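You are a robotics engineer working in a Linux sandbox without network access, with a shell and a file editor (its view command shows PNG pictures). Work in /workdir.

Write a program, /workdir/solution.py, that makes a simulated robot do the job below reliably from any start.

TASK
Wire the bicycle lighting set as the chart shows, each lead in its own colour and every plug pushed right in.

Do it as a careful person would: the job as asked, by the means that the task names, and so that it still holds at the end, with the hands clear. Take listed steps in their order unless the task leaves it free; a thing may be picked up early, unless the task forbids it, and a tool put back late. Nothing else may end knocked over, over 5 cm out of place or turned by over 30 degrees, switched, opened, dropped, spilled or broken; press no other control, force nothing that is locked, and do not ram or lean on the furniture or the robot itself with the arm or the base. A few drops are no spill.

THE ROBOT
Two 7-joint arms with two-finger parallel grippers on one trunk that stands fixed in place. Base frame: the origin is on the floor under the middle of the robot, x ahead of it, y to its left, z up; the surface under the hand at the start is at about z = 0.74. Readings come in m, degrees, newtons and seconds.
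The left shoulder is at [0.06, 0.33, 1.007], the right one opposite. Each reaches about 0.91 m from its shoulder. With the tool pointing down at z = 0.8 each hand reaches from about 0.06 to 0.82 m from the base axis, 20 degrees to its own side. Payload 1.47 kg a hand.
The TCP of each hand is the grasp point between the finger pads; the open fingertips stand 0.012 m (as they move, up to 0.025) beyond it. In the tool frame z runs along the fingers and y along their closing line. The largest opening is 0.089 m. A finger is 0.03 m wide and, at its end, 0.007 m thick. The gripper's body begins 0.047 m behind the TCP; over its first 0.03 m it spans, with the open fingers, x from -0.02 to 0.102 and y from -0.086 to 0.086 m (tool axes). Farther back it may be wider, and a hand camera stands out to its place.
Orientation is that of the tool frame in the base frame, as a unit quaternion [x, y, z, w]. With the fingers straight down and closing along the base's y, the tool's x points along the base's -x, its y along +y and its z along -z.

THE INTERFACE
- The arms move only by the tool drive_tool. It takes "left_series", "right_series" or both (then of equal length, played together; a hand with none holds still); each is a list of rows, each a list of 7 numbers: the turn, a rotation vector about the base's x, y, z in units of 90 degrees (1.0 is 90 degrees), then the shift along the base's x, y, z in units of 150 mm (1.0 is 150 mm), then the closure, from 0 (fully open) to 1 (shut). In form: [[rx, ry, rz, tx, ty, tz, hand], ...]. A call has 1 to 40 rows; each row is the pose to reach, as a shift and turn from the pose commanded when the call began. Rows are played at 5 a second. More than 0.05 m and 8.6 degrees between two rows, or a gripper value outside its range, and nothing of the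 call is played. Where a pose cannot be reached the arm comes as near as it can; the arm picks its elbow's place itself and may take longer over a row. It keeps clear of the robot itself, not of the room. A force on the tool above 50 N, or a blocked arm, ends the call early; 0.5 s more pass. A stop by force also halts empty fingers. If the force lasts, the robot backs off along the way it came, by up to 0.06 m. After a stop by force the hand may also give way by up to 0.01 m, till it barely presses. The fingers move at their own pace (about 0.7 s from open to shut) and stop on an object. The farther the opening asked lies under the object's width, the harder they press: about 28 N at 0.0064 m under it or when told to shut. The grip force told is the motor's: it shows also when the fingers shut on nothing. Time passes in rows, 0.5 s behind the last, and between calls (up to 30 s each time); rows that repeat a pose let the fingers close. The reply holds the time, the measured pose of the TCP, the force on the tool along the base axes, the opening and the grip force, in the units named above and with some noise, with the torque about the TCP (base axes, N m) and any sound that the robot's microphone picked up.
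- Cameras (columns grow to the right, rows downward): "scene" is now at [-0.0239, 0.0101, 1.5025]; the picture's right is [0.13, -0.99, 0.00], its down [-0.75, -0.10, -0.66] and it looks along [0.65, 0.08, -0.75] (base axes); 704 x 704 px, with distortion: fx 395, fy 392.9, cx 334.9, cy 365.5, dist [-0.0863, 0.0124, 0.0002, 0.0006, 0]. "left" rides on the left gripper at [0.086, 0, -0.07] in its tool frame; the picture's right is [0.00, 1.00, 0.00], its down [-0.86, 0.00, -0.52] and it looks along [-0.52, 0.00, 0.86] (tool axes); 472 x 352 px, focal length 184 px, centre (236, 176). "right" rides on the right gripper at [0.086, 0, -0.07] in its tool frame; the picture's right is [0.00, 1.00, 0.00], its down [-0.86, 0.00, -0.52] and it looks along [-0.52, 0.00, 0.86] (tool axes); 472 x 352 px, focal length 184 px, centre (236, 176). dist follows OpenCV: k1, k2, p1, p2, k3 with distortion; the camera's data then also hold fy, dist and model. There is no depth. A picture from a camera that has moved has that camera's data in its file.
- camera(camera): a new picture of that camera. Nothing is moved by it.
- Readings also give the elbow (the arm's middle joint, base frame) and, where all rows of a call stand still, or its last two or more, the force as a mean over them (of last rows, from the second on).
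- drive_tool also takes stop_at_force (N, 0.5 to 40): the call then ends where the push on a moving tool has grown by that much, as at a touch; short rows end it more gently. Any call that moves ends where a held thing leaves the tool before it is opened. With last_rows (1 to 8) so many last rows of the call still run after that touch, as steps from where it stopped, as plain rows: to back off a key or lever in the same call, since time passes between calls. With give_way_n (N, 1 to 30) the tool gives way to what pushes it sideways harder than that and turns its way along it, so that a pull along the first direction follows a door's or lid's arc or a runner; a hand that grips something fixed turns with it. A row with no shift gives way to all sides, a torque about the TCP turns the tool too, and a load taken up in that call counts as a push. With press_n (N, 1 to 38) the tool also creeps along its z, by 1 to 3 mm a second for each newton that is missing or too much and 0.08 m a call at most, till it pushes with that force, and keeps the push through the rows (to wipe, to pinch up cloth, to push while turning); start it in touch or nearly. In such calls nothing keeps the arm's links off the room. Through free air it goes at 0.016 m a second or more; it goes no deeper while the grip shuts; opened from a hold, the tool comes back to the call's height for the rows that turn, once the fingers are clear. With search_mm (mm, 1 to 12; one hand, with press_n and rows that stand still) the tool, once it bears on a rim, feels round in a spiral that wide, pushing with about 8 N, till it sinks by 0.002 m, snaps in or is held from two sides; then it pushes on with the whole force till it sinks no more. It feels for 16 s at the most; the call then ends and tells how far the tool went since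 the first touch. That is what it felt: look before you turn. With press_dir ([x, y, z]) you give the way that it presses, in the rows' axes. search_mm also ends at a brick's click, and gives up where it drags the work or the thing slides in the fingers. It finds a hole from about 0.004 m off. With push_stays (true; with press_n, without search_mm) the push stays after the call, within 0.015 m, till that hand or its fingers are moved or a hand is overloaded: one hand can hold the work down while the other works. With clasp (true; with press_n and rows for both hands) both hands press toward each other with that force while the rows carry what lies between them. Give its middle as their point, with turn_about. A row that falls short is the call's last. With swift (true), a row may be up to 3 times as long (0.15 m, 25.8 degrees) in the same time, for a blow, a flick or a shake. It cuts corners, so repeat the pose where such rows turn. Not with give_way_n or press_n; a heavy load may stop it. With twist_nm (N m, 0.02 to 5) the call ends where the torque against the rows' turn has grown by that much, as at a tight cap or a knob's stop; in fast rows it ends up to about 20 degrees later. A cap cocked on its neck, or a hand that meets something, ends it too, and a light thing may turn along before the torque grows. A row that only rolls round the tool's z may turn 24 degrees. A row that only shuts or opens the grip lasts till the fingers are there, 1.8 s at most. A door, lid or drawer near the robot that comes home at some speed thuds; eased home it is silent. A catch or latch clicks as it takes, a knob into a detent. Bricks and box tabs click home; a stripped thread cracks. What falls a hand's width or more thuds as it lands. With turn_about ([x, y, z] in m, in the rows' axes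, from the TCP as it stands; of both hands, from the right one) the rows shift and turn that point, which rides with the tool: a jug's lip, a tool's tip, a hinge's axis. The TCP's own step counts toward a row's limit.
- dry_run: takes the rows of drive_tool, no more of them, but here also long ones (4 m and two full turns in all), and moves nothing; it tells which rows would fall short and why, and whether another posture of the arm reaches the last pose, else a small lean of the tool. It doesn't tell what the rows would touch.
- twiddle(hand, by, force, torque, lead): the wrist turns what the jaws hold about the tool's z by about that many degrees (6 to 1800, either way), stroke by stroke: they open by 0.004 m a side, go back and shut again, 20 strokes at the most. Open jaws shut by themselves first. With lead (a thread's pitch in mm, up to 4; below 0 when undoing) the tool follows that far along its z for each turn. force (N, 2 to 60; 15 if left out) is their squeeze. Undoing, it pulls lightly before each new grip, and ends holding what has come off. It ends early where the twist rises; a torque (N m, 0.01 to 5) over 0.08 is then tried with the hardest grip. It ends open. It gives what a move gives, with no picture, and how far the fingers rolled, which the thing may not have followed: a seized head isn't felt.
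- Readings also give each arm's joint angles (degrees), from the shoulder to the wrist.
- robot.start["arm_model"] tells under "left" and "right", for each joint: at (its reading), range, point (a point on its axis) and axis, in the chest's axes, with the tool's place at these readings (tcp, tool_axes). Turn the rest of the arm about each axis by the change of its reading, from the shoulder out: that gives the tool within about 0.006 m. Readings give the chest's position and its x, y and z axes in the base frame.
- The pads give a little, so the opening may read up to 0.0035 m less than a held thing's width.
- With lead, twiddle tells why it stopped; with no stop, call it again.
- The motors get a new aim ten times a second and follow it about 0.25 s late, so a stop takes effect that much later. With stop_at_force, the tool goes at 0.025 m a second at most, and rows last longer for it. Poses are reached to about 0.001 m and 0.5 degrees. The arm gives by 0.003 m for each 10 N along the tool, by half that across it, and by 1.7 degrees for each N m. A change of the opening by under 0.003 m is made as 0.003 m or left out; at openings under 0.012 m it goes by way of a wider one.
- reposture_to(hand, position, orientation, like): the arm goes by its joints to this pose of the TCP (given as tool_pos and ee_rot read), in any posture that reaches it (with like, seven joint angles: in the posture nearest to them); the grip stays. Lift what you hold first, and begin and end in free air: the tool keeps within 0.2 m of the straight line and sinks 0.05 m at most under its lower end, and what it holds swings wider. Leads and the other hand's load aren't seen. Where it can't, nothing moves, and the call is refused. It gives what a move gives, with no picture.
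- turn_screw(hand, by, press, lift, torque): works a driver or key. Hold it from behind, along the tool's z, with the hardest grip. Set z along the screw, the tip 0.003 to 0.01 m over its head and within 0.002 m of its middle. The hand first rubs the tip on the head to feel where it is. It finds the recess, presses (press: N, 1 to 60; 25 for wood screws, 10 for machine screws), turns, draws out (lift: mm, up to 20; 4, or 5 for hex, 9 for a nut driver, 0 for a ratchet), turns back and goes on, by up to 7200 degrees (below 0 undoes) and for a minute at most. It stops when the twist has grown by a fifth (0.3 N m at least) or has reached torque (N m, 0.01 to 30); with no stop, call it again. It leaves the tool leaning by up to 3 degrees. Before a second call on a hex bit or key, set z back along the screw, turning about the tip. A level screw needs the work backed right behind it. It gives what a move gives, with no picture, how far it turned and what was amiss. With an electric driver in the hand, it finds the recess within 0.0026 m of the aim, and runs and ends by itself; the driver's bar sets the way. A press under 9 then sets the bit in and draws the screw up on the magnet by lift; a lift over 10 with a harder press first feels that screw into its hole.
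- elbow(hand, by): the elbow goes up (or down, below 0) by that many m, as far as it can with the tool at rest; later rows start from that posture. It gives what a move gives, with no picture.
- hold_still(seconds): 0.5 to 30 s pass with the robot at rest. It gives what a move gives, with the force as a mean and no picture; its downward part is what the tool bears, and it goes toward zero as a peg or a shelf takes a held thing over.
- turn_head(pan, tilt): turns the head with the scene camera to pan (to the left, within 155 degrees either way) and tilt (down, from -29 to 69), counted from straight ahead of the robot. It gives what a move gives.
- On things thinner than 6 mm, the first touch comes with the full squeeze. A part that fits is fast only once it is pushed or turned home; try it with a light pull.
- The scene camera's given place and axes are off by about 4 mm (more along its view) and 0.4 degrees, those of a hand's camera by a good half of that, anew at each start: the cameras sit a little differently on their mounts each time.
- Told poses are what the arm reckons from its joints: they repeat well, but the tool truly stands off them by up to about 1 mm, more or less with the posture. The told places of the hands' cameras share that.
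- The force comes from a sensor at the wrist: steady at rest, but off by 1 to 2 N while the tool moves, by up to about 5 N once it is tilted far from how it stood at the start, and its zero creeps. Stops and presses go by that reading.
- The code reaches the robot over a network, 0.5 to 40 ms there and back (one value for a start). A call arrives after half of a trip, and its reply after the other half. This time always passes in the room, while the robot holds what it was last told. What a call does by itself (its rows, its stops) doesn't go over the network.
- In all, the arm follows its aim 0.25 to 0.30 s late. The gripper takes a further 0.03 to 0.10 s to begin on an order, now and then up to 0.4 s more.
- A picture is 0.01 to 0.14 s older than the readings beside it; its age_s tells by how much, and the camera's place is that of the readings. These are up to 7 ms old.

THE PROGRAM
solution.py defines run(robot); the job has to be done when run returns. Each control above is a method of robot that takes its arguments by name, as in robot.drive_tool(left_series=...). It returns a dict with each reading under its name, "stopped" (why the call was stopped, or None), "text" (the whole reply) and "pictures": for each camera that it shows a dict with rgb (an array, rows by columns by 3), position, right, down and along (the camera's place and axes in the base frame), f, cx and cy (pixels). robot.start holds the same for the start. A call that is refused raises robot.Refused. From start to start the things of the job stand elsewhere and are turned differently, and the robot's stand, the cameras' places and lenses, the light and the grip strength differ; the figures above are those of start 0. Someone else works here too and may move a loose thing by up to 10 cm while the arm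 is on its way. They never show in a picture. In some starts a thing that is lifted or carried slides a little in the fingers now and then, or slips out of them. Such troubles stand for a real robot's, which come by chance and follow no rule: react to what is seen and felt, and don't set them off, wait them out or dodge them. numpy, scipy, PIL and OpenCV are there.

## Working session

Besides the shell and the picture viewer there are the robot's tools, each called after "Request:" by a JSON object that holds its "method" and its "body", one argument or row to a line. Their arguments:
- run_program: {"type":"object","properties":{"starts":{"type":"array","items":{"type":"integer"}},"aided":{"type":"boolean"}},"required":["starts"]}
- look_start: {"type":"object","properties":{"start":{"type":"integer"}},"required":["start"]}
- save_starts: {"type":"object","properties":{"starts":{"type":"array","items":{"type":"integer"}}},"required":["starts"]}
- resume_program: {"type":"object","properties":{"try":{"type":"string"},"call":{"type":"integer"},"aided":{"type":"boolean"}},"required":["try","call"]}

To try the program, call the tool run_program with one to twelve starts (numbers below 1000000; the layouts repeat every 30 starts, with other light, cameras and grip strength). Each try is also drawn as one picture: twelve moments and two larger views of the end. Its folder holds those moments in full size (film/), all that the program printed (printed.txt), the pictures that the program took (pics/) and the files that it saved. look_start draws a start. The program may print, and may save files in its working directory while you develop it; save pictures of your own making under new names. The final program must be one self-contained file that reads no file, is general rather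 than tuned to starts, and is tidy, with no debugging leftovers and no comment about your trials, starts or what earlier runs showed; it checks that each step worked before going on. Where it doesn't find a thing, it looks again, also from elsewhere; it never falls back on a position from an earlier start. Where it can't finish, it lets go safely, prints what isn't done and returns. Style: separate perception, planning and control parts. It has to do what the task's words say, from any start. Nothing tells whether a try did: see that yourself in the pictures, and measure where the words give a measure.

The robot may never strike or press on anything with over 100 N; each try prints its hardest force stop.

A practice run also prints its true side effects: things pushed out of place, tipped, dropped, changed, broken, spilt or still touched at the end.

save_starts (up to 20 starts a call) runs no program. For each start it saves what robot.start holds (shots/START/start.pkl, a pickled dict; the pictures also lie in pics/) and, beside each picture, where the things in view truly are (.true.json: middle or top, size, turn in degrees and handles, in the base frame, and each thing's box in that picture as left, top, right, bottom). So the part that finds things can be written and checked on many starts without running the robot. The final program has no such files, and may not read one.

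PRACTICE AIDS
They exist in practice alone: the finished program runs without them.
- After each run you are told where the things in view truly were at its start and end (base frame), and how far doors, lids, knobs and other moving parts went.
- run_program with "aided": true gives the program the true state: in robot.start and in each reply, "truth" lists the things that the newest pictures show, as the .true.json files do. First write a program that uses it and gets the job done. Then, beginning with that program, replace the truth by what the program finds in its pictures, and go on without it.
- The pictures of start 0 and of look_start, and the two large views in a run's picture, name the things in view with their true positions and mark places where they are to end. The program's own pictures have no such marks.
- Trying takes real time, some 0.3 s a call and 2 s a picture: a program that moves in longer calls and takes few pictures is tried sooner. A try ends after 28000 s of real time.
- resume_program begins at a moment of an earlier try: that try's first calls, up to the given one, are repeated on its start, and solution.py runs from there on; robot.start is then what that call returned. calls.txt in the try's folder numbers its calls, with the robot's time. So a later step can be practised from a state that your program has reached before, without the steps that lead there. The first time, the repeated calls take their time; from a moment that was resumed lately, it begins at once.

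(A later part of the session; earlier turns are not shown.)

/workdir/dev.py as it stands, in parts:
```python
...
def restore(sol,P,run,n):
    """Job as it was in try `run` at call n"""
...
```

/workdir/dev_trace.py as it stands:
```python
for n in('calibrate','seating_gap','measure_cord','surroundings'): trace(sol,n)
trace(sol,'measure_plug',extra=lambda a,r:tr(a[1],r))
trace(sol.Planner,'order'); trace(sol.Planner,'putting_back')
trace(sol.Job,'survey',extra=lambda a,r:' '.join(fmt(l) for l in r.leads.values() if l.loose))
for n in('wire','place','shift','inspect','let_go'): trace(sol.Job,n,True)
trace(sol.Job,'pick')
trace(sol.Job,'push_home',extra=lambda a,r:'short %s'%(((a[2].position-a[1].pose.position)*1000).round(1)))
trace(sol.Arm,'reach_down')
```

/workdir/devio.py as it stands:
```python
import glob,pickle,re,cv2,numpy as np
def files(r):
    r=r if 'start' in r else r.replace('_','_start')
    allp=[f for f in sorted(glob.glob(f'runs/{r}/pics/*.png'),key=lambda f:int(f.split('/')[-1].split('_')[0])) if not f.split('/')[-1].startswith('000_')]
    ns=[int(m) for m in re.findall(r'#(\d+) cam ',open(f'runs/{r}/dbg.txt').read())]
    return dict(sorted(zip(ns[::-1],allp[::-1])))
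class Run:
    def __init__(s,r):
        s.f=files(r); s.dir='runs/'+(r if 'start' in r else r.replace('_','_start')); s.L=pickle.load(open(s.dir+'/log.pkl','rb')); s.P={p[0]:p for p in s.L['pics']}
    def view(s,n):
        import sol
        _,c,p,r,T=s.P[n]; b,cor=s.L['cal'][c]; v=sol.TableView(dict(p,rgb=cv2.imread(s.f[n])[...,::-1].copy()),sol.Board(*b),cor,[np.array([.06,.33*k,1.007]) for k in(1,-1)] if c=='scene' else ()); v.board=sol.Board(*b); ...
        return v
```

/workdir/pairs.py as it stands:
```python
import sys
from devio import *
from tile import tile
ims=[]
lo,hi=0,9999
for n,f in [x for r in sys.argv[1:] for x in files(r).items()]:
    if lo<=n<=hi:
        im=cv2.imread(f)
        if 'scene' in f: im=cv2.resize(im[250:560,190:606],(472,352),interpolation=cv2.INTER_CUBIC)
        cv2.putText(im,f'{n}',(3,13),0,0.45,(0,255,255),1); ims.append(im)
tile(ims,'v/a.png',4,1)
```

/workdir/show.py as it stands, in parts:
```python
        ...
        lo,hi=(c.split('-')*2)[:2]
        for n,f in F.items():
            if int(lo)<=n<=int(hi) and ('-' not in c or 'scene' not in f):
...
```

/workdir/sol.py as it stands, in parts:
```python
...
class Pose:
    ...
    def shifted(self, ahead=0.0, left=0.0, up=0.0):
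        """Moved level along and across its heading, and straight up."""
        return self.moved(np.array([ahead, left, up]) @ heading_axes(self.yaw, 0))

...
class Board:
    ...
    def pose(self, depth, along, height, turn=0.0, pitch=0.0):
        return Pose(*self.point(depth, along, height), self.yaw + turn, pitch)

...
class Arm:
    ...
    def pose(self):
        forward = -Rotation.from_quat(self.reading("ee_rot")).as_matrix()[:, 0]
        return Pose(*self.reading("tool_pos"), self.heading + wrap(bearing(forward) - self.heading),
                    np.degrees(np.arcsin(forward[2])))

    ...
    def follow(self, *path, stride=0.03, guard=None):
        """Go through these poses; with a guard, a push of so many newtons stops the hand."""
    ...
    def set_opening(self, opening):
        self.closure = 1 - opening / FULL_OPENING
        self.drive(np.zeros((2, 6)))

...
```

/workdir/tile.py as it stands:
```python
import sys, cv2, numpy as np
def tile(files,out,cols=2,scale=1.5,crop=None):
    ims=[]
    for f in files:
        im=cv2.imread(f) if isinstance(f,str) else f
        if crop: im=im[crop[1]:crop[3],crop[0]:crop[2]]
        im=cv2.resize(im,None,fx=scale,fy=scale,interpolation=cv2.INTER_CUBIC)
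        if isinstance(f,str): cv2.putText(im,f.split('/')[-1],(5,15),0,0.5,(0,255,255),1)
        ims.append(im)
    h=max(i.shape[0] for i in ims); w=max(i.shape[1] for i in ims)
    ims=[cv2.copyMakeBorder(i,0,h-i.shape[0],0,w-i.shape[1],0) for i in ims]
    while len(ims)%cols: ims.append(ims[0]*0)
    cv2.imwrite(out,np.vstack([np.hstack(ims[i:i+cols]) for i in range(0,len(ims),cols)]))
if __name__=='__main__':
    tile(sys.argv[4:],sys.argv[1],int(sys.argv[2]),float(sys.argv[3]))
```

Request:
{"method": "resume_program", "body": {
  "try": "023_start240029",
  "call": 172,
  "aided": true
}}

```text
start 240029: the program ran to its end; ended at 361 s after 13 calls; force stops 0; side effects: orange lead is still touched; picture: runs/025_start240029/film.png
truly, at the start (base frame, m): red lead middle [0.409, 0.1, 0.748]; red plug middle [0.534, 0.133, 0.747], turned -92.0 degrees; red plug middle [0.531, 0.067, 0.747], turned -92.0 degrees; green lead middle [0.371, -0.214, 0.742]; green plug middle [0.494, -0.178, 0.746], turned -88.0 degrees; green plug middle [0.496, -0.244, 0.746], turned -88.0 degrees; white lead middle [0.469, 0.318, 0.743]; white plug middle [0.548, 0.419, 0.746], turned -53.0 degrees; white plug middle [0.588, 0.366, 0.746], turned -53.0 degrees; yellow lead middle [0.498, 0.014, 0.743]; yellow plug middle [0.595, 0.101, 0.746], turned -95.0 degrees; yellow plug middle [0.59, 0.035, 0.746], turned -95.0 degrees; blue lead middle [0.337, 0.152, 0.74]; blue plug middle [0.457, 0.196, 0.746], turned -85.0 degrees; blue plug middle [0.463, 0.131, 0.746], turned -85.0 degrees; orange lead middle [0.471, -0.222, 0.745]
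truly, at the end (base frame, m): red lead middle [0.537, 0.269, 0.764]; red plug middle [0.645, 0.4, 0.78], turned -90.0 degrees; red plug middle [0.645, 0.135, 0.781], turned -90.0 degrees; green lead middle [0.371, -0.215, 0.742]; green plug middle [0.494, -0.178, 0.746], turned -88.0 degrees; green plug middle [0.495, -0.244, 0.746], turned -88.0 degrees; white lead middle [0.469, 0.318, 0.743]; white plug middle [0.548, 0.419, 0.746], turned -53.0 degrees; white plug middle [0.588, 0.366, 0.746], turned -53.0 degrees; yellow lead middle [0.498, 0.014, 0.743]; yellow plug middle [0.596, 0.101, 0.746], turned -94.0 degrees; yellow plug middle [0.59, 0.035, 0.746], turned -95.0 degrees; blue lead middle [0.359, 0.158, 0.742]; blue plug middle [0.457, 0.197, 0.746], turned -87.0 degrees; blue plug middle [0.495, 0.183, 0.746], turned -69.0 degrees; orange lead middle [0.432, -0.173, 0.859]
0 setbacks; [] [] calls 185 real 34 sim 360.6
```

```bash
cd /workdir; cat > solution.py <<'EOF'
import sys; sys.path.insert(0,'/workdir')
import dev
def main(sol,P,out):
    J=dev.restore(sol,P,'023_240029',172); a=J.arms['right']; a.closure=1; a.heading=-136.7
    def shot():
        P.camera(camera='right'); P.camera(camera='scene')
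    a.set_opening(0.089); shot()
    for k in range(3):
        a.follow(a.pose.shifted(up=0.04),stride=0.02,guard=4); shot()
def run(robot): dev.run(robot,main=main)
EOF
```

```text
(no output)
```

Request:
{"method": "resume_program", "body": {
  "try": "023_start240029",
  "call": 172,
  "aided": true
}}

```text
start 240029: the program ran to its end; ended at 359 s after 12 calls; force stops 0; side effects: orange lead is still touched; picture: runs/026_start240029/film.png
truly, at the start (base frame, m): red lead middle [0.409, 0.1, 0.748]; red plug middle [0.534, 0.133, 0.747], turned -92.0 degrees; red plug middle [0.531, 0.067, 0.747], turned -92.0 degrees; green lead middle [0.371, -0.214, 0.742]; green plug middle [0.494, -0.178, 0.746], turned -88.0 degrees; green plug middle [0.496, -0.244, 0.746], turned -88.0 degrees; white lead middle [0.469, 0.318, 0.743]; white plug middle [0.548, 0.419, 0.746], turned -53.0 degrees; white plug middle [0.588, 0.366, 0.746], turned -53.0 degrees; yellow lead middle [0.498, 0.014, 0.743]; yellow plug middle [0.595, 0.101, 0.746], turned -95.0 degrees; yellow plug middle [0.59, 0.035, 0.746], turned -95.0 degrees; blue lead middle [0.337, 0.152, 0.74]; blue plug middle [0.457, 0.196, 0.746], turned -85.0 degrees; blue plug middle [0.463, 0.131, 0.746], turned -85.0 degrees; orange lead middle [0.471, -0.222, 0.745]
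truly, at the end (base frame, m): red lead middle [0.537, 0.269, 0.764]; red plug middle [0.645, 0.4, 0.78], turned -90.0 degrees; red plug middle [0.645, 0.135, 0.781], turned -90.0 degrees; green lead middle [0.371, -0.215, 0.742]; green plug middle [0.494, -0.178, 0.746], turned -88.0 degrees; green plug middle [0.495, -0.244, 0.746], turned -88.0 degrees; white lead middle [0.469, 0.318, 0.743]; white plug middle [0.548, 0.419, 0.746], turned -53.0 degrees; white plug middle [0.588, 0.366, 0.746], turned -53.0 degrees; yellow lead middle [0.498, 0.014, 0.743]; yellow plug middle [0.596, 0.101, 0.746], turned -94.0 degrees; yellow plug middle [0.59, 0.035, 0.746], turned -95.0 degrees; blue lead middle [0.359, 0.158, 0.742]; blue plug middle [0.457, 0.197, 0.746], turned -87.0 degrees; blue plug middle [0.495, 0.183, 0.746], turned -69.0 degrees; orange lead middle [0.429, -0.176, 0.853]
0 setbacks; [] [] calls 184 real 31 sim 359.2
```

```bash
cd /workdir; ls runs | tail -3; sed -i 's/^F=files(sys.argv\[1\]); ims=\[\]/ims=[]/; s/^lo,hi=.*/lo,hi=0,9999/; s/^for n,f in F.items():/for n,f in [x for r in sys.argv[1:] for x in files(r).items()]:/' pairs.py; python3 pairs.py 025_240029 026_240029
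```

```text
024_start240029
025_start240029
026_start240029
```

View /workdir/v/a.png

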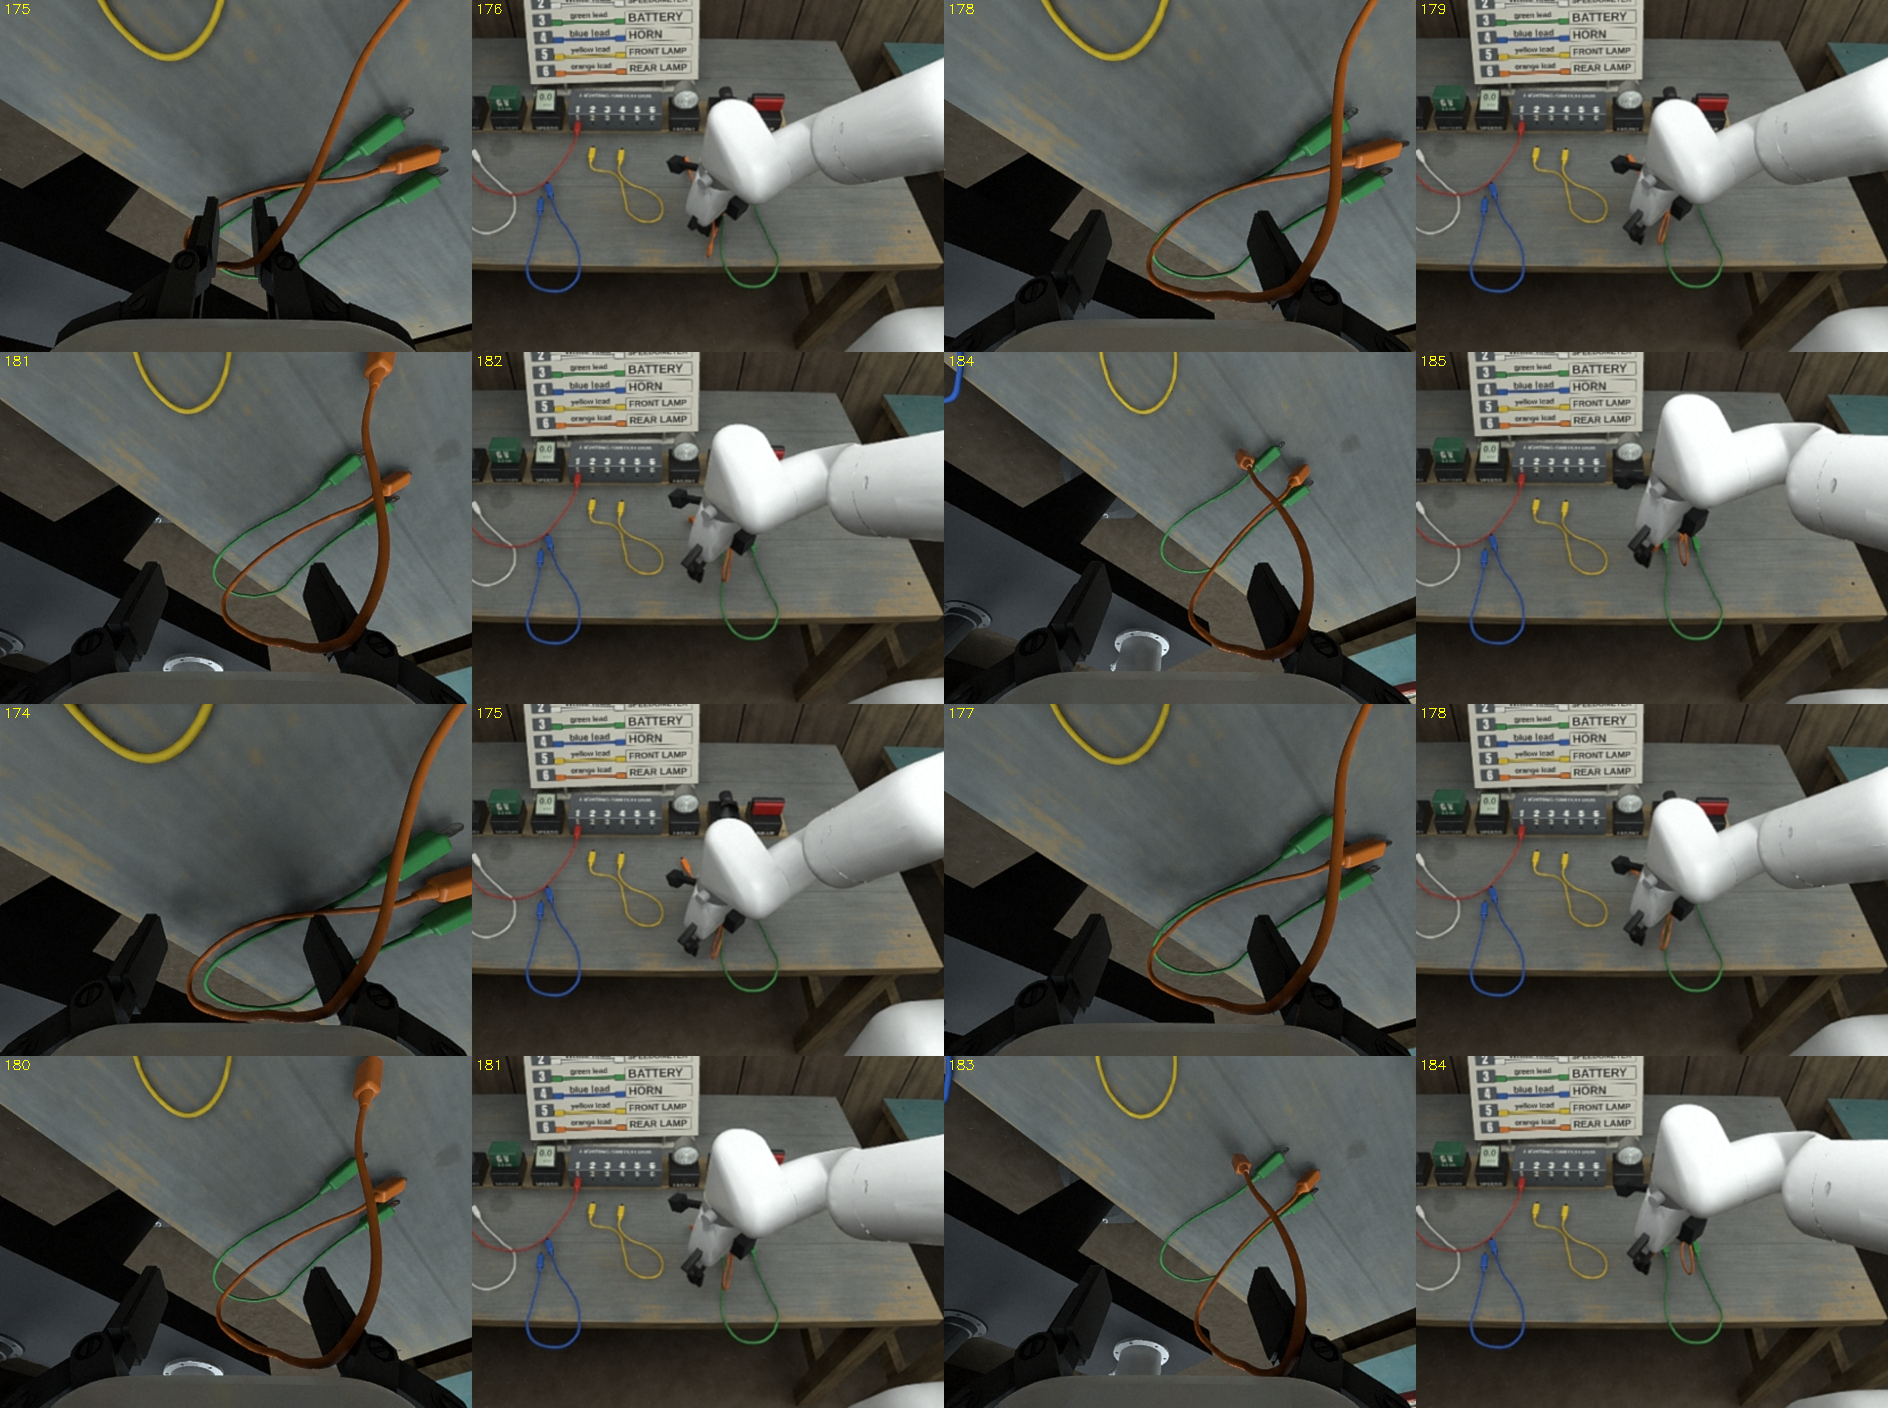

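```bash
cd /workdir; cat > solution.py <<'EOF'
import sys; sys.path.insert(0,'/workdir')
import dev
def main(sol,P,out):
    J=dev.restore(sol,P,'023_240029',172); a=J.arms['right']; a.closure=1; a.heading=-136.7
    def shot():
        P.camera(camera='right'); P.camera(camera='scene')
    a.follow(a.pose.shifted(up=0.027),stride=0.02,guard=4); shot()
    a.set_opening(0.022); shot()
    for k in range(2):
        a.follow(a.pose.shifted(up=0.05),stride=0.02,guard=4); shot()
def run(robot): dev.run(robot,main=main)
EOF
```

```text
(no output)
```

Request:
{"method": "resume_program", "body": {
  "try": "023_start240029",
  "call": 172,
  "aided": true
}}

```text
start 240029: the program ran to its end; ended at 359 s after 12 calls; force stops 0; side effects: none; picture: runs/027_start240029/film.png
truly, at the start (base frame, m): red lead middle [0.409, 0.1, 0.748]; red plug middle [0.534, 0.133, 0.747], turned -92.0 degrees; red plug middle [0.531, 0.067, 0.747], turned -92.0 degrees; green lead middle [0.371, -0.214, 0.742]; green plug middle [0.494, -0.178, 0.746], turned -88.0 degrees; green plug middle [0.496, -0.244, 0.746], turned -88.0 degrees; white lead middle [0.469, 0.318, 0.743]; white plug middle [0.548, 0.419, 0.746], turned -53.0 degrees; white plug middle [0.588, 0.366, 0.746], turned -53.0 degrees; yellow lead middle [0.498, 0.014, 0.743]; yellow plug middle [0.595, 0.101, 0.746], turned -95.0 degrees; yellow plug middle [0.59, 0.035, 0.746], turned -95.0 degrees; blue lead middle [0.337, 0.152, 0.74]; blue plug middle [0.457, 0.196, 0.746], turned -85.0 degrees; blue plug middle [0.463, 0.131, 0.746], turned -85.0 degrees; orange lead middle [0.471, -0.222, 0.745]
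truly, at the end (base frame, m): red lead middle [0.537, 0.269, 0.764]; red plug middle [0.645, 0.4, 0.78], turned -90.0 degrees; red plug middle [0.645, 0.135, 0.781], turned -90.0 degrees; green lead middle [0.371, -0.215, 0.742]; green plug middle [0.494, -0.178, 0.746], turned -88.0 degrees; green plug middle [0.495, -0.244, 0.746], turned -88.0 degrees; white lead middle [0.469, 0.318, 0.743]; white plug middle [0.548, 0.419, 0.746], turned -53.0 degrees; white plug middle [0.588, 0.366, 0.746], turned -53.0 degrees; yellow lead middle [0.498, 0.014, 0.743]; yellow plug middle [0.596, 0.101, 0.746], turned -94.0 degrees; yellow plug middle [0.59, 0.035, 0.746], turned -95.0 degrees; blue lead middle [0.359, 0.158, 0.742]; blue plug middle [0.457, 0.197, 0.746], turned -87.0 degrees; blue plug middle [0.495, 0.183, 0.746], turned -69.0 degrees; orange lead middle [0.424, -0.155, 0.761]
0 setbacks; [] [] calls 184 real 25 sim 359.1
```

```bash
cd /workdir; sed -i 's/up=0.027/up=0.05/' solution.py
```

```text
(no output)
```

Request:
{"method": "resume_program", "body": {
  "try": "023_start240029",
  "call": 172,
  "aided": true
}}

```text
start 240029: the program ran to its end; ended at 360 s after 12 calls; force stops 0; side effects: none; picture: runs/028_start240029/film.png
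truly, at the start (base frame, m): red lead middle [0.409, 0.1, 0.748]; red plug middle [0.534, 0.133, 0.747], turned -92.0 degrees; red plug middle [0.531, 0.067, 0.747], turned -92.0 degrees; green lead middle [0.371, -0.214, 0.742]; green plug middle [0.494, -0.178, 0.746], turned -88.0 degrees; green plug middle [0.496, -0.244, 0.746], turned -88.0 degrees; white lead middle [0.469, 0.318, 0.743]; white plug middle [0.548, 0.419, 0.746], turned -53.0 degrees; white plug middle [0.588, 0.366, 0.746], turned -53.0 degrees; yellow lead middle [0.498, 0.014, 0.743]; yellow plug middle [0.595, 0.101, 0.746], turned -95.0 degrees; yellow plug middle [0.59, 0.035, 0.746], turned -95.0 degrees; blue lead middle [0.337, 0.152, 0.74]; blue plug middle [0.457, 0.196, 0.746], turned -85.0 degrees; blue plug middle [0.463, 0.131, 0.746], turned -85.0 degrees; orange lead middle [0.471, -0.222, 0.745]
truly, at the end (base frame, m): red lead middle [0.537, 0.269, 0.764]; red plug middle [0.645, 0.4, 0.78], turned -90.0 degrees; red plug middle [0.645, 0.135, 0.781], turned -90.0 degrees; green lead middle [0.371, -0.215, 0.742]; green plug middle [0.494, -0.178, 0.746], turned -88.0 degrees; green plug middle [0.495, -0.244, 0.746], turned -88.0 degrees; white lead middle [0.469, 0.318, 0.743]; white plug middle [0.548, 0.419, 0.746], turned -53.0 degrees; white plug middle [0.588, 0.366, 0.746], turned -53.0 degrees; yellow lead middle [0.498, 0.014, 0.743]; yellow plug middle [0.596, 0.101, 0.746], turned -94.0 degrees; yellow plug middle [0.59, 0.035, 0.746], turned -95.0 degrees; blue lead middle [0.359, 0.158, 0.742]; blue plug middle [0.457, 0.197, 0.746], turned -87.0 degrees; blue plug middle [0.495, 0.183, 0.746], turned -69.0 degrees; orange lead middle [0.421, -0.164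, 0.761]
0 setbacks; [] [] calls 184 real 24 sim 359.8
```

```bash
cd /workdir; python3 pairs.py 027_240029 028_240029
```

```text
(no output)
```

View /workdir/v/a.png

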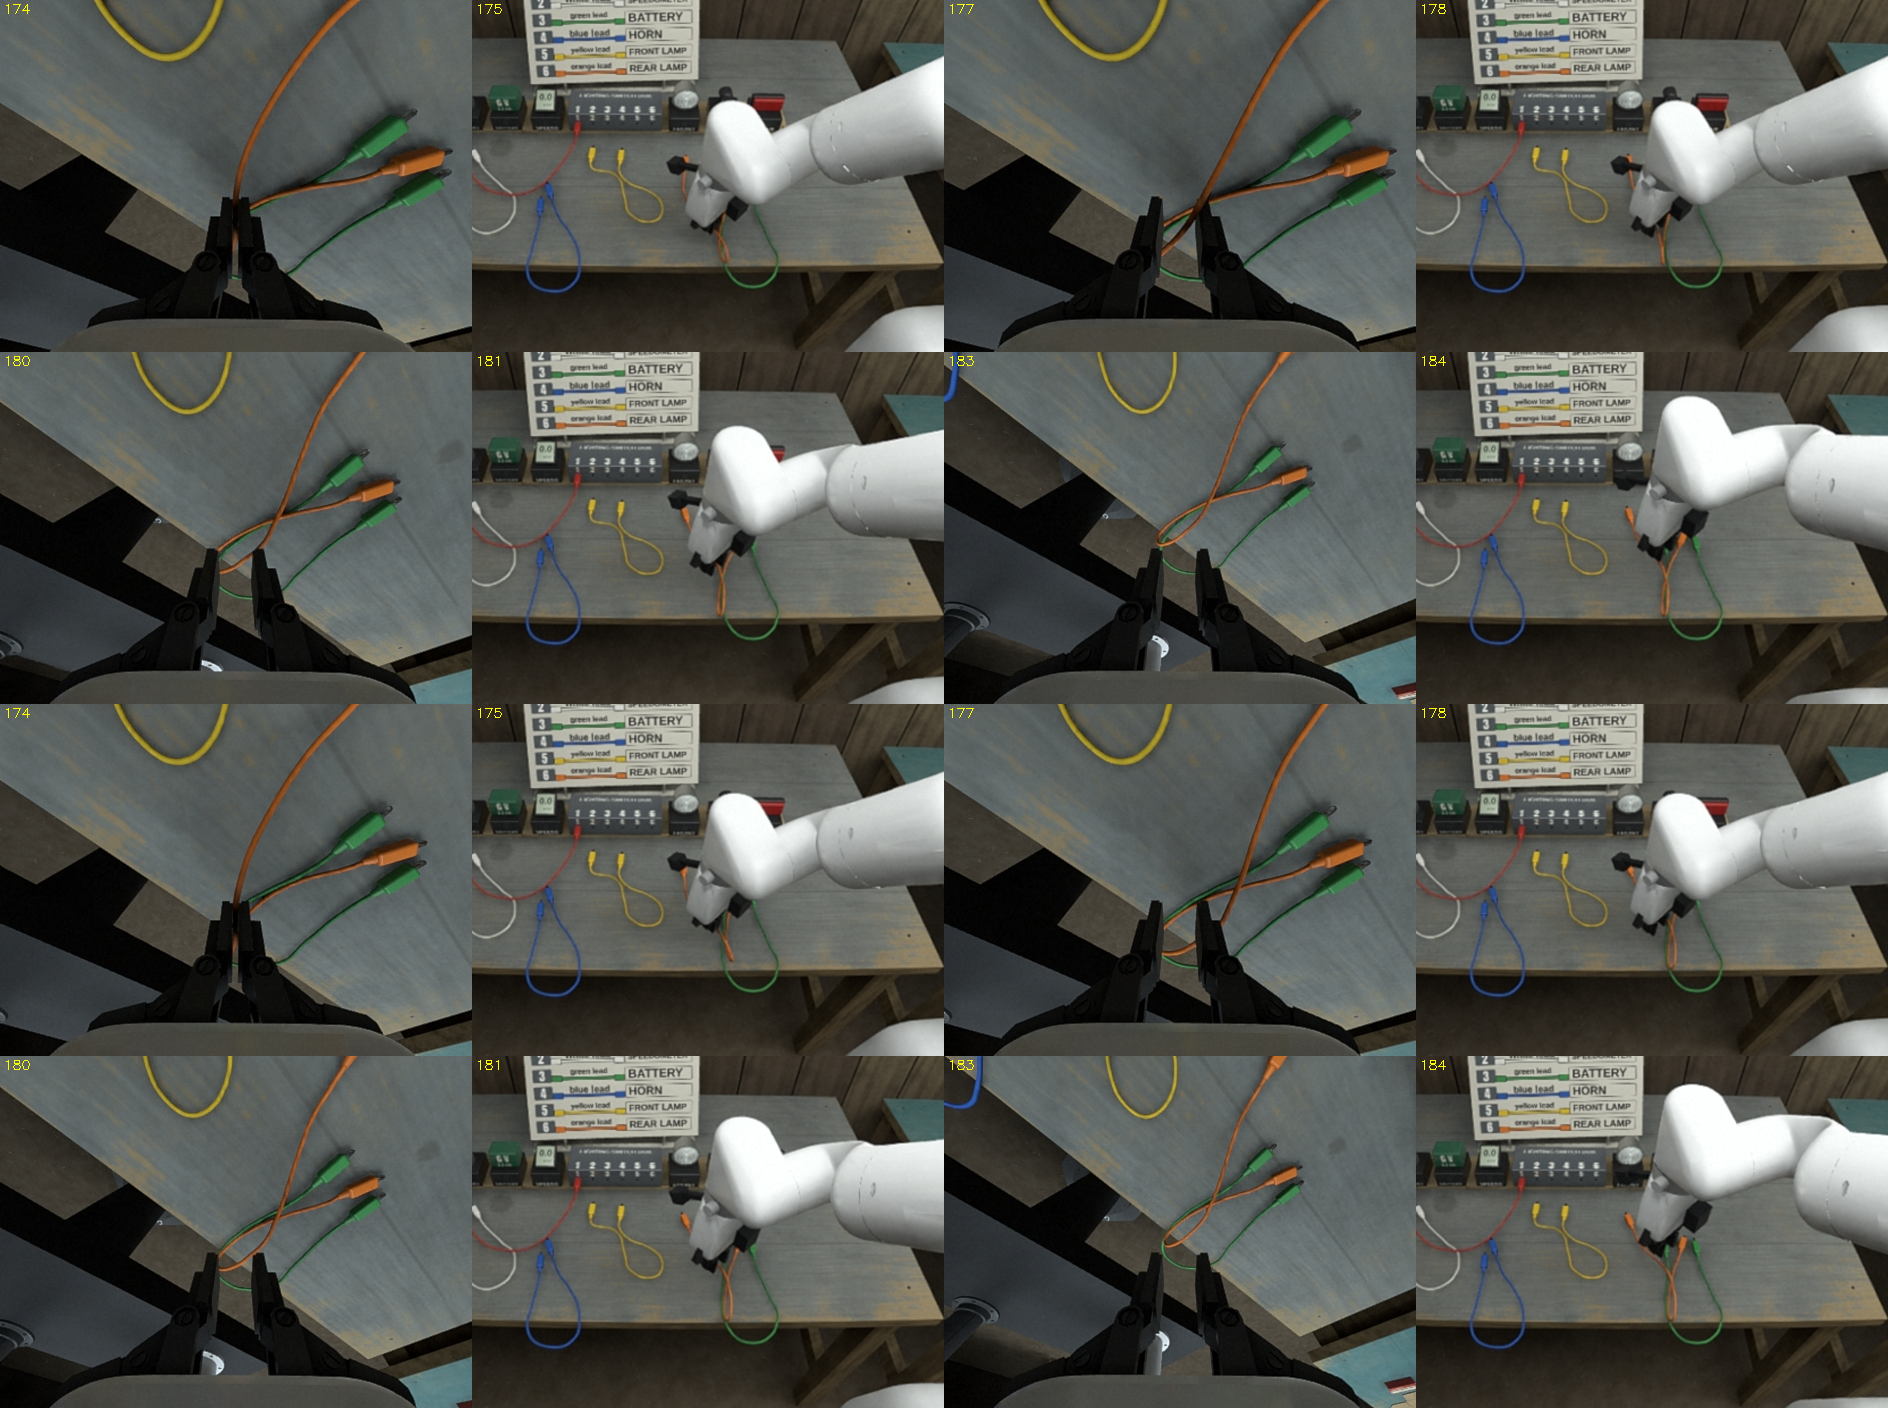

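```bash
cd /workdir; grep -h "^push_home" runs/0{10,11,12,14,16,23}_*/dbg.txt | awk '{for(i=1;i<=NF;i++) if($i=="->") print $(i+1)}' | sort | uniq -c; for r in runs/0{12,14,16,23}_*; do n=${r#runs/}; python3 lg.py ${n/start/} 0 9999 g | grep -E "False" | cut -c1-260 | sed "s/^/$n /"; done
```

```text
     45 False
    762 True
012_start16 S54 W(yellow, right0/58, (640,-179,746 y6), 7  True short [0.9 1.2 0.1] gap0.0015 False short [-2.4  1.   1.9] gap0.00225 => yellow plug is in
012_start16 S101 W(yellow, right0/20, (617,-268,746 y-34), 9  True short [2.  0.9 0.9] gap0.001 False short [-2.4  0.9  1.9] gap0.00125 => yellow plug is in
012_start16 S171 W(orange, right0/40, (623,-192,746 y-2), 8  True short [0.9 1.  0.5] gap0.001 False short [-2.5  0.9  1.7] gap0.003 False short [-2.4  0.9  1.9] gap0.0025 => orange plug is in
012_start16 S243 W(orange, right0/72, (634,-260,746 y-28), 11  True short [4.3 1.3 0.4] gap0.004 False short [-0.1  1.2  1.9] gap0.00375 False short [-0.   1.2  1. ] gap0.004 => the orange plug didn't stay in
012_start16 S510 W(blue, right0/20, (509,-196,746 y-72), 6 L True short [2.1 0.6 1.2] gap0.0015 False short [-2.4  0.6  1.7] gap0.00175 => blue plug is in
012_start16 S560 W(blue, right0/40, (433,-223,746 y-96), 10  False short [13.8 -1.  -1.3] => the blue plug didn't go in
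012_start16 S588 W(blue, right0/40, (457,-245,746 y-92), 10  True short [4.3 0.9 0.5] gap0.00275 False short [-1.4  1.4  1.2] gap0.0025 => blue plug is in
012_start16 S1375 W(orange, right0/72, (669,-344,746 y-12), 11  True short [ 4.5  1.1 -0.1] gap0.00325 False short [-0.1  1.   2. ] gap0.00425 False short [-0.1  1.2  0.8] gap0.0035 => the orange plug didn't stay in
012_start16 S1846 inspect [] gap-0.00125 gap-0.0015 gap-0.00125 gap-0.0005 gap0.00075 gap-0.00075 gap0.001 False short [-2.5  0.2  1. ] gap0.00175 gap0.001 False short [-2.6  0.6  1. ] gap0.001 gap0.001 False short [-2.8  0.7  1.7] gap0.00175 gap0.00075 gap0.00125 False s
014_start3076 S296 W(blue, right0/40, (633,-177,746 y-0), 10  [F#324 -2.0, -1.9, -13.7] False short [-2.7  1.3  6.8] gapNone gapNone gapNone => the blue plug didn't stay in
014_start3090 S459 W(green, left0/72, (321,48,746 y75), 1  False short [15.1  2.1 -0.7] gapNone gapNone gapNone => the green plug didn't stay in
014_start3307 S457 inspect [] gap-0.00025 gap0.00025 gap0.002 False short [-3.8  0.6  2.8] gap0.00175 gap0.0015 False short [-3.3  0.3  2.1] gap0.00175 gap0.0015 False short [-3.1  0.4  1.3] gap0.0025 gap0.0025 False short [-3.   0.2  2. ] gap0.001 gap0.0015 False short [-2
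016_start51370 S504 inspect [] gap-0.0005 gap-0.00075 gap-0.00075 gap-0.0015 gap-0.001 gap-0.0015 gap0.0015 [F#577 -15.3, 5.7, 2.8] False short [-2.2 -0.5  2.6] gap0.002 gap0.00175 [F#603 -16.0, 8.7, 3.2] False short [-2.4 -0.4  2.4] gap0.0015 gap-0.00025 gap-0.00025 gap-0.0
016_start553401 S652 inspect [] gap2.602e-18 gap0.00075 gap0.00125 gap0.001 gap0.0015 False short [-4.5 -0.   2.4] gap0.00125 gap0.00175 False short [-4.3 -0.   1.6] gap0.00075 gap0.0015 False short [-4.2 -0.2  2.4] gap0.00025 gap-0.00025 gap-0.00025 gap0.00025 gap-0.00125 ga
023_start135019 S225 W(green, right0/20, (500,59,746 y-72), 5  False short [ 6.6  1.5 -0.2] => the green plug didn't go in
023_start135019 S388 W(orange, right0/72, (560,-238,746 y-28), 11  True short [-0.2  1.7  1. ] gap0.00125 [F#430 -14.5, -4.5, 5.3] False short [-3.4  1.8  1.7] gap0.00075 => orange plug is in
023_start255009 S320 W(white, left0/20, (520,318,746 y76), 2  False short [-5.7  1.2  3.3] gap0.0045 True short [-0.2  1.  -0.6] gap0.00025 => white plug is in
023_start270004 S451 W(white, left0/72, (590,28,746 y-41), 4 H False short [-1.5 -0.4  1.4] gap0.00425 False short [-2.1 -0.5  2.1] gap0.003 => white plug is in
023_start270004 S613 inspect [] gap-0.0005 gap-0.00025 gap0.0005 gap-0.0005 gap0.0035 False short [-2.  -0.5  2.5] gap0.0025 gap0.00075 gap-0.00025 gap0.0005 gap-0.0005 gap0.00025 gap-0.00025 gap-0.00075 => all leads are in
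```

```bash
cd /workdir; ls; wc -l src/*; cat src/a_head.py
```

```text
__pycache__
build.sh
cal.pkl
dev.py
dev_trace.py
devio.py
devlib.py
e1.py
e2.py
e3.py
e4.py
e5.py
ed.py
exp.py
geo1.py
geo2.py
kin.py
lg.py
mont.py
pairs.py
pics
runs
scenes.py
shots
show.py
sol.py
solution.py
src
src_010
src_011
src_012
src_016
start0
stats.py
stub.py
t1.py
t10.py
t11.py
t12.py
t13.py
t14.py
t15.py
t16.py
t17.py
t18.py
t19.py
t2.py
t20.py
t21.py
t22.py
t23.py
t3.py
t4.py
t5.py
t6.py
t7.py
t8.py
t9.py
t_board.py
t_cal.py
t_chart.py
t_col.py
tile.py
v
  155 src/a_head.py
  663 src/b_perc.py
  510 src/c_plan.py
  196 src/d_ctrl.py
  339 src/e_job.py
 1863 total
"""Wire the bicycle lighting set as its chart shows.

The robot reads the chart and the labels, measures the sockets with its hand
cameras, and then takes the leads plug by plug: look, grip, carry, push home,
check.  Lengths are in metres, angles in degrees, forces in newtons.
"""
import itertools
from dataclasses import dataclass, replace
from functools import cached_property

import cv2
import numpy as np
from PIL import Image, ImageDraw, ImageFont
from scipy.optimize import least_squares, linear_sum_assignment
from scipy.spatial.transform import Rotation

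# ============================================================================
# The parts and their measures
# ============================================================================

TABLE_Z = 0.74
TABLE_FRONT = 0.34                  # from the socket faces to the table's edge
TABLE_HALF_WIDTH = 0.60

# Sockets from left to right, as offsets from the middle of the board.
SOCKET_ALONG = np.array([350, 255, 160, 85, 51, 17, -17, -51, -85, -160, -255, -350]) / 1000
SOCKET_HEIGHT = 0.04
SWITCH_SOCKETS = (3, 4, 5, 6, 7, 8)
DEVICE_SOCKETS = (0, 1, 2, 9, 10, 11)

# The chart's card: its half sizes, the height of its middle, and how far it leans back.
CARD_HALF = np.array([0, 0.208, 0.15])
CARD_HEIGHT = 0.18
CARD_LEAN = 28.5

# A device's name in the chart, and the label on its box.
DEVICES = {"DYNAMO": "DYNAMO", "BATTERY": "BATTERY", "SPEEDOMETER": "SPEEDO",
           "FRONT LAMP": "FRONT", "HORN": "HORN", "REAR LAMP": "REAR"}

# Hue, and chroma relative to the table's brightness, of the coloured leads.
TINTS = {"red": (2, 1.0), "orange": (24, 1.3), "yellow": (49, 1.35),
         "green": (133, 0.65), "blue": (221, 1.0)}
COLOURS = (*TINTS, "white")

PLUG_HALF = np.array([0.015, 0.0065, 0.0065])       # the body's half sizes
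PLUG_ROUNDING = 0.002
PLUG_TIP = 0.025                    # from the body's middle to the pin's end
PLUG_REST_Z = TABLE_Z + PLUG_HALF[2]
# The sleeve and the start of the cord: place on the plug's axis, and radius.
PLUG_TAIL = np.array([(-0.018, 0.0041), (-0.0205, 0.0037), (-0.023, 0.0033),
                      (-0.028, 0.002), (-0.031, 0.002)])
CORD_LENGTH = 0.425
CORD_RADIUS = 0.002
CORD_Z = TABLE_Z + CORD_RADIUS
CORD_STEP = 0.006                   # between the points of a traced cord
# A lead springs back to a U.  Its left half, from the plug's middle to the bend.
HALF_LEAD = np.array([(0, 33), (-48, 34), (-71, 37), (-117, 49), (-141, 52), (-164, 50),
                      (-186, 40), (-201, 23), (-206, 8)]) / 1000


def wrap(angle):
    return (angle + 180) % 360 - 180


def unit(vectors):
    return vectors / np.maximum(np.linalg.norm(vectors, axis=-1, keepdims=True), 1e-9)


def grid(*axes):
    """All combinations of the values given, one to a row."""
    return np.stack(np.meshgrid(*axes, indexing="ij"), -1).reshape(-1, len(axes))


def bearing(vectors):
    return np.degrees(np.arctan2(vectors[..., 1], vectors[..., 0]))


def cross(u, v):
    """The upward part of the cross product."""
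    return u[..., 0] * v[..., 1] - u[..., 1] * v[..., 0]


def heading_axes(yaw, pitch):
    """Forward, left and up (as rows) of something with this heading and nose-up tilt."""
    yaw, pitch = np.broadcast_arrays(np.radians(yaw), np.radians(pitch))
    cy, sy, cp, sp = np.cos(yaw), np.sin(yaw), np.cos(pitch), np.sin(pitch)
    return np.stack([np.stack([cy * cp, sy * cp, sp], -1),
                     np.stack([-sy, cy, 0 * cy], -1),
                     np.stack([-cy * sp, -sy * sp, cp], -1)], -2)


@dataclass(frozen=True)
class Pose:
    """Where a plug's middle, or a hand's TCP, is and how it is turned."""
    x: float
    y: float
    z: float
    yaw: float
    pitch: float = 0.0

    @property
    def position(self):
        return np.array([self.x, self.y, self.z])

    @property
    def numbers(self):
        return np.array([self.x, self.y, self.z, self.yaw, self.pitch])

    @property
    def axes(self):
        return heading_axes(self.yaw, self.pitch)

    def moved(self, step):
        return Pose(*(self.position + step), self.yaw, self.pitch)

    def shifted(self, ahead=0.0, left=0.0, up=0.0):
        """Moved level along and across its heading, and straight up."""
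        return self.moved(np.array([ahead, left, up]) @ heading_axes(self.yaw, 0))

    def distance(self, other):
        return float(np.hypot(self.x - other.x, self.y - other.y))


def many_poses(points, z, yaw, pitch=0):
    """The numbers of poses above these points, one to a row."""
    return np.stack(np.broadcast_arrays(points[..., 0], points[..., 1], z, yaw, pitch), -1)


def turned_round(pose):
    return replace(pose, yaw=wrap(pose.yaw + 180), pitch=-pose.pitch)


@dataclass(frozen=True)
class Board:
    """The middle of the line of socket faces, and the way that plugs go in."""
    x: float
    y: float
    yaw: float

    def point(self, depth, along, height):
        """Depth runs into the board, along to its left, height up from the table."""
        local = np.stack(np.broadcast_arrays(depth, along, height), -1)
        return local @ heading_axes(self.yaw, 0) + (self.x, self.y, TABLE_Z)

    def local(self, points):
        return (points - np.array([self.x, self.y, TABLE_Z])) @ heading_axes(self.yaw, 0).T

    def pose(self, depth, along, height, turn=0.0, pitch=0.0):
        return Pose(*self.point(depth, along, height), self.yaw + turn, pitch)

    def seat(self, socket):
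        """The pose of a plug that is right in."""
        return self.pose(-PLUG_HALF[0], SOCKET_ALONG[socket], SOCKET_HEIGHT)
```

```bash
cd /workdir; cat src/d_ctrl.py
```

```text
# ============================================================================
# Control
# ============================================================================

FULL_OPENING = 0.089
PLUG_OPENING = 0.022
NARROW_OPENING = 0.018              # leaves no room for a cord beside the plug
CORD_OPENING = 0.015


class Setback(Exception):
    """A step didn't work; the job goes on with a fresh look."""


class Blocked(Setback):
    """The fingers can't get at this place."""


class Arm:
    """One arm with its gripper and camera."""

    def __init__(self, robot, side):
        self.robot, self.side = robot, side
        self.kinematics = Kinematics(robot.start, side)
        self.reply = robot.start
        self.closure = 0.0
        self.heading = 0.0
        self.parked = False
        self.board = self.correction = None     # as this arm measures them

    def reading(self, name):
        return np.array(self.reply[f"{self.side}_{name}"])

    @property
    def pose(self):
        forward = -Rotation.from_quat(self.reading("ee_rot")).as_matrix()[:, 0]
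        return Pose(*self.reading("tool_pos"), self.heading + wrap(bearing(forward) - self.heading),
                    np.degrees(np.arcsin(forward[2])))

    @property
    def opening(self):
        return float(self.reading("grip_width"))

    @property
    def heard_snap(self):
        return "snap" in str(self.reply.get("heard"))

    def picture(self):
        """A picture is older than the readings that go with it, so the hand comes to rest first."""
        self.reply = self.robot.hold_still(seconds=0.8)
        return self.robot.camera(camera=self.side)["pictures"][self.side]

    def look(self):
        return TableView(self.picture(), self.board, self.correction)

    def look_from(self, pose):
        self.go(pose)
        return self.look()

    def drive(self, rows, **options):
        self.parked = False
        rows = [[*map(float, row), self.closure] for row in rows]
        self.reply = self.robot.drive_tool(**{f"{self.side}_series": rows}, **options)
        return not self.reply["stopped"]

    def rows(self, steps):
        """Rows that lead from the present pose through these poses."""
        turns = Rotation.from_matrix(tool_rotation(steps)) * Rotation.from_quat(self.reading("ee_rot")).inv()
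        return np.c_[turns.as_rotvec(degrees=True) / 90, (steps[:, :3] - self.pose.position) / 0.15]

    def steps(self, path, stride, turn=7):
        steps, here = [], self.pose.numbers
        for there in (pose.numbers for pose in path):
            way = there - here
            count = int(max(np.linalg.norm(way[:3]) / stride, np.linalg.norm(way[3:]) / turn)) + 1
            steps += list(here + np.outer(np.arange(1, count + 1) / count, way))
            here = there
        return np.array(steps)

    def follow(self, *path, stride=0.03, guard=None):
        """Go through these poses; with a guard, a push of so many newtons stops the hand."""
        steps = self.steps(path, stride)
        options = {"stop_at_force": guard} if guard else {}
        for part in np.array_split(steps, len(steps) // 24 + 1):
            rows = list(self.rows(part))
            done = self.drive(rows + [rows[-1]] * 2, **options)
            self.heading = part[-1, 3]
            if not done:
                return False
        return np.linalg.norm(self.pose.position - path[-1].position) < 0.004

    def go(self, *path, **options):
        if not self.follow(*path, **options):
            raise Setback(f"the {self.side} hand didn't get through ({self.reply['stopped']})")

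    def settle(self, pose):
        """Take out what is left of the way to a pose that has nearly been reached."""
        if np.linalg.norm(self.pose.position - pose.position) > 0.0004:
            self.follow(pose)

    def can_follow(self, *path):
        rows = [[*map(float, row), self.closure] for row in self.rows(self.steps(path, 0.09, 25)[:40])]
        return not any("short" in key for key in self.robot.dry_run(**{f"{self.side}_series": rows}))

    def set_opening(self, opening):
        self.closure = 1 - opening / FULL_OPENING
        self.drive(np.zeros((2, 6)))

    def press(self, direction, force, seconds, **options):
        self.drive(np.zeros((int(5 * seconds), 6)), press_n=force,
                   press_dir=[float(part) for part in direction], **options)

    def push_along(self, direction):
        return float(-self.reading("wrist_force") @ direction)

    def swing(self, pose, posture):
        """Through free air to a pose, into this posture; if no way is found, from a little higher."""
        self.parked = False
        goal = {"position": pose.position.tolist(),
                "orientation": Rotation.from_matrix(tool_rotation(pose.numbers)).as_quat().tolist(),
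                "like": self.kinematics.joints(pose, posture).tolist()}
        for _ in range(3):
            try:
                self.reply = self.robot.reposture_to(hand=self.side, **goal)
                break
            except self.robot.Refused:
                self.follow(self.pose.shifted(up=0.02))
        else:
            raise Setback(f"the {self.side} arm finds no way")
        self.heading = pose.yaw
        if self.reply["stopped"]:
            raise Setback(f"the {self.side} arm was stopped ({self.reply['stopped']})")

    def reach_down(self, hand, opening, between=None):
        """Lower the open fingers round a thing; returns how far short of `hand` a touch stopped them.

        If cords pass close above, the fingers go in shut down to the height `between`, and part them.
        """
        if between is not None:
            self.set_opening(0)
        above = hand.shifted(up=0.022) if between is None else replace(hand, z=between + FINGER_LENGTH)
        self.go(above.shifted(up=0.03))
        self.go(above, **({} if between is None else {"stride": 0.005, "guard": 3}))
        self.set_opening(opening)
        self.follow(hand, stride=0.004, guard=3.5)
        return self.pose.z - hand.z

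    def release(self, height=0.06):
        """Open the fingers and draw them straight up.

        If a cord clings to them, they go down again, give it slack, open wider and pull a little more.
        """
        start = self.pose
        self.set_opening(PLUG_OPENING)
        for guard in (4, 4, 4, 6, 10, 20, 30):
            if self.follow(start.shifted(up=height), stride=0.02, guard=guard):
                return
            pull = self.reading("wrist_force") * (1, 1, 0)
            if np.linalg.norm(pull) > 2:
                start = backed_off(self.board, start.moved(0.025 * unit(pull)))
            self.follow(start.shifted(up=0.003), guard=4)
            self.set_opening(0.035)
            height = min(height + 0.05, 0.2)
        raise Setback(f"the {self.side} hand is caught")

    def rise(self):
        if self.pose.z < TRAVEL_Z - 0.01:
            low = replace(self.pose, z=max(self.pose.z, TABLE_Z + 0.12))
            self.follow(low, backed_off(self.board, replace(self.pose, z=TRAVEL_Z), margin=0.06))

    def park(self):
        """Stand beside the table's end, out of the head's view of it."""
        if not self.parked:
            self.rise()
            sign = SIDES[self.side]
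            self.swing(Pose(0.44, 0.6 * sign, 0.96, 65 * sign, HAND_PITCH), Posture(self.side, 0, 40))
            self.parked = True

    def approach(self, pose, posture=None):
        """From wherever the hand is to a pose near the board, coming from above."""
        high = backed_off(self.board, replace(pose, z=max(pose.z, TRAVEL_Z)), margin=0.06)
        if posture is None:
            strains = self.kinematics.strains(np.array([pose.numbers, high.numbers])).max(0)
            posture = [each for each in POSTURES if each.side == self.side][strains.argmin()]
        self.rise()
        self.swing(high, posture)
        self.go(pose)

    def visit(self, pose):
        """To a pose above the leads, directly if the arm is at work and can."""
        if self.parked or not self.can_follow(pose):
            self.approach(pose)
        else:
            self.go(pose)
```

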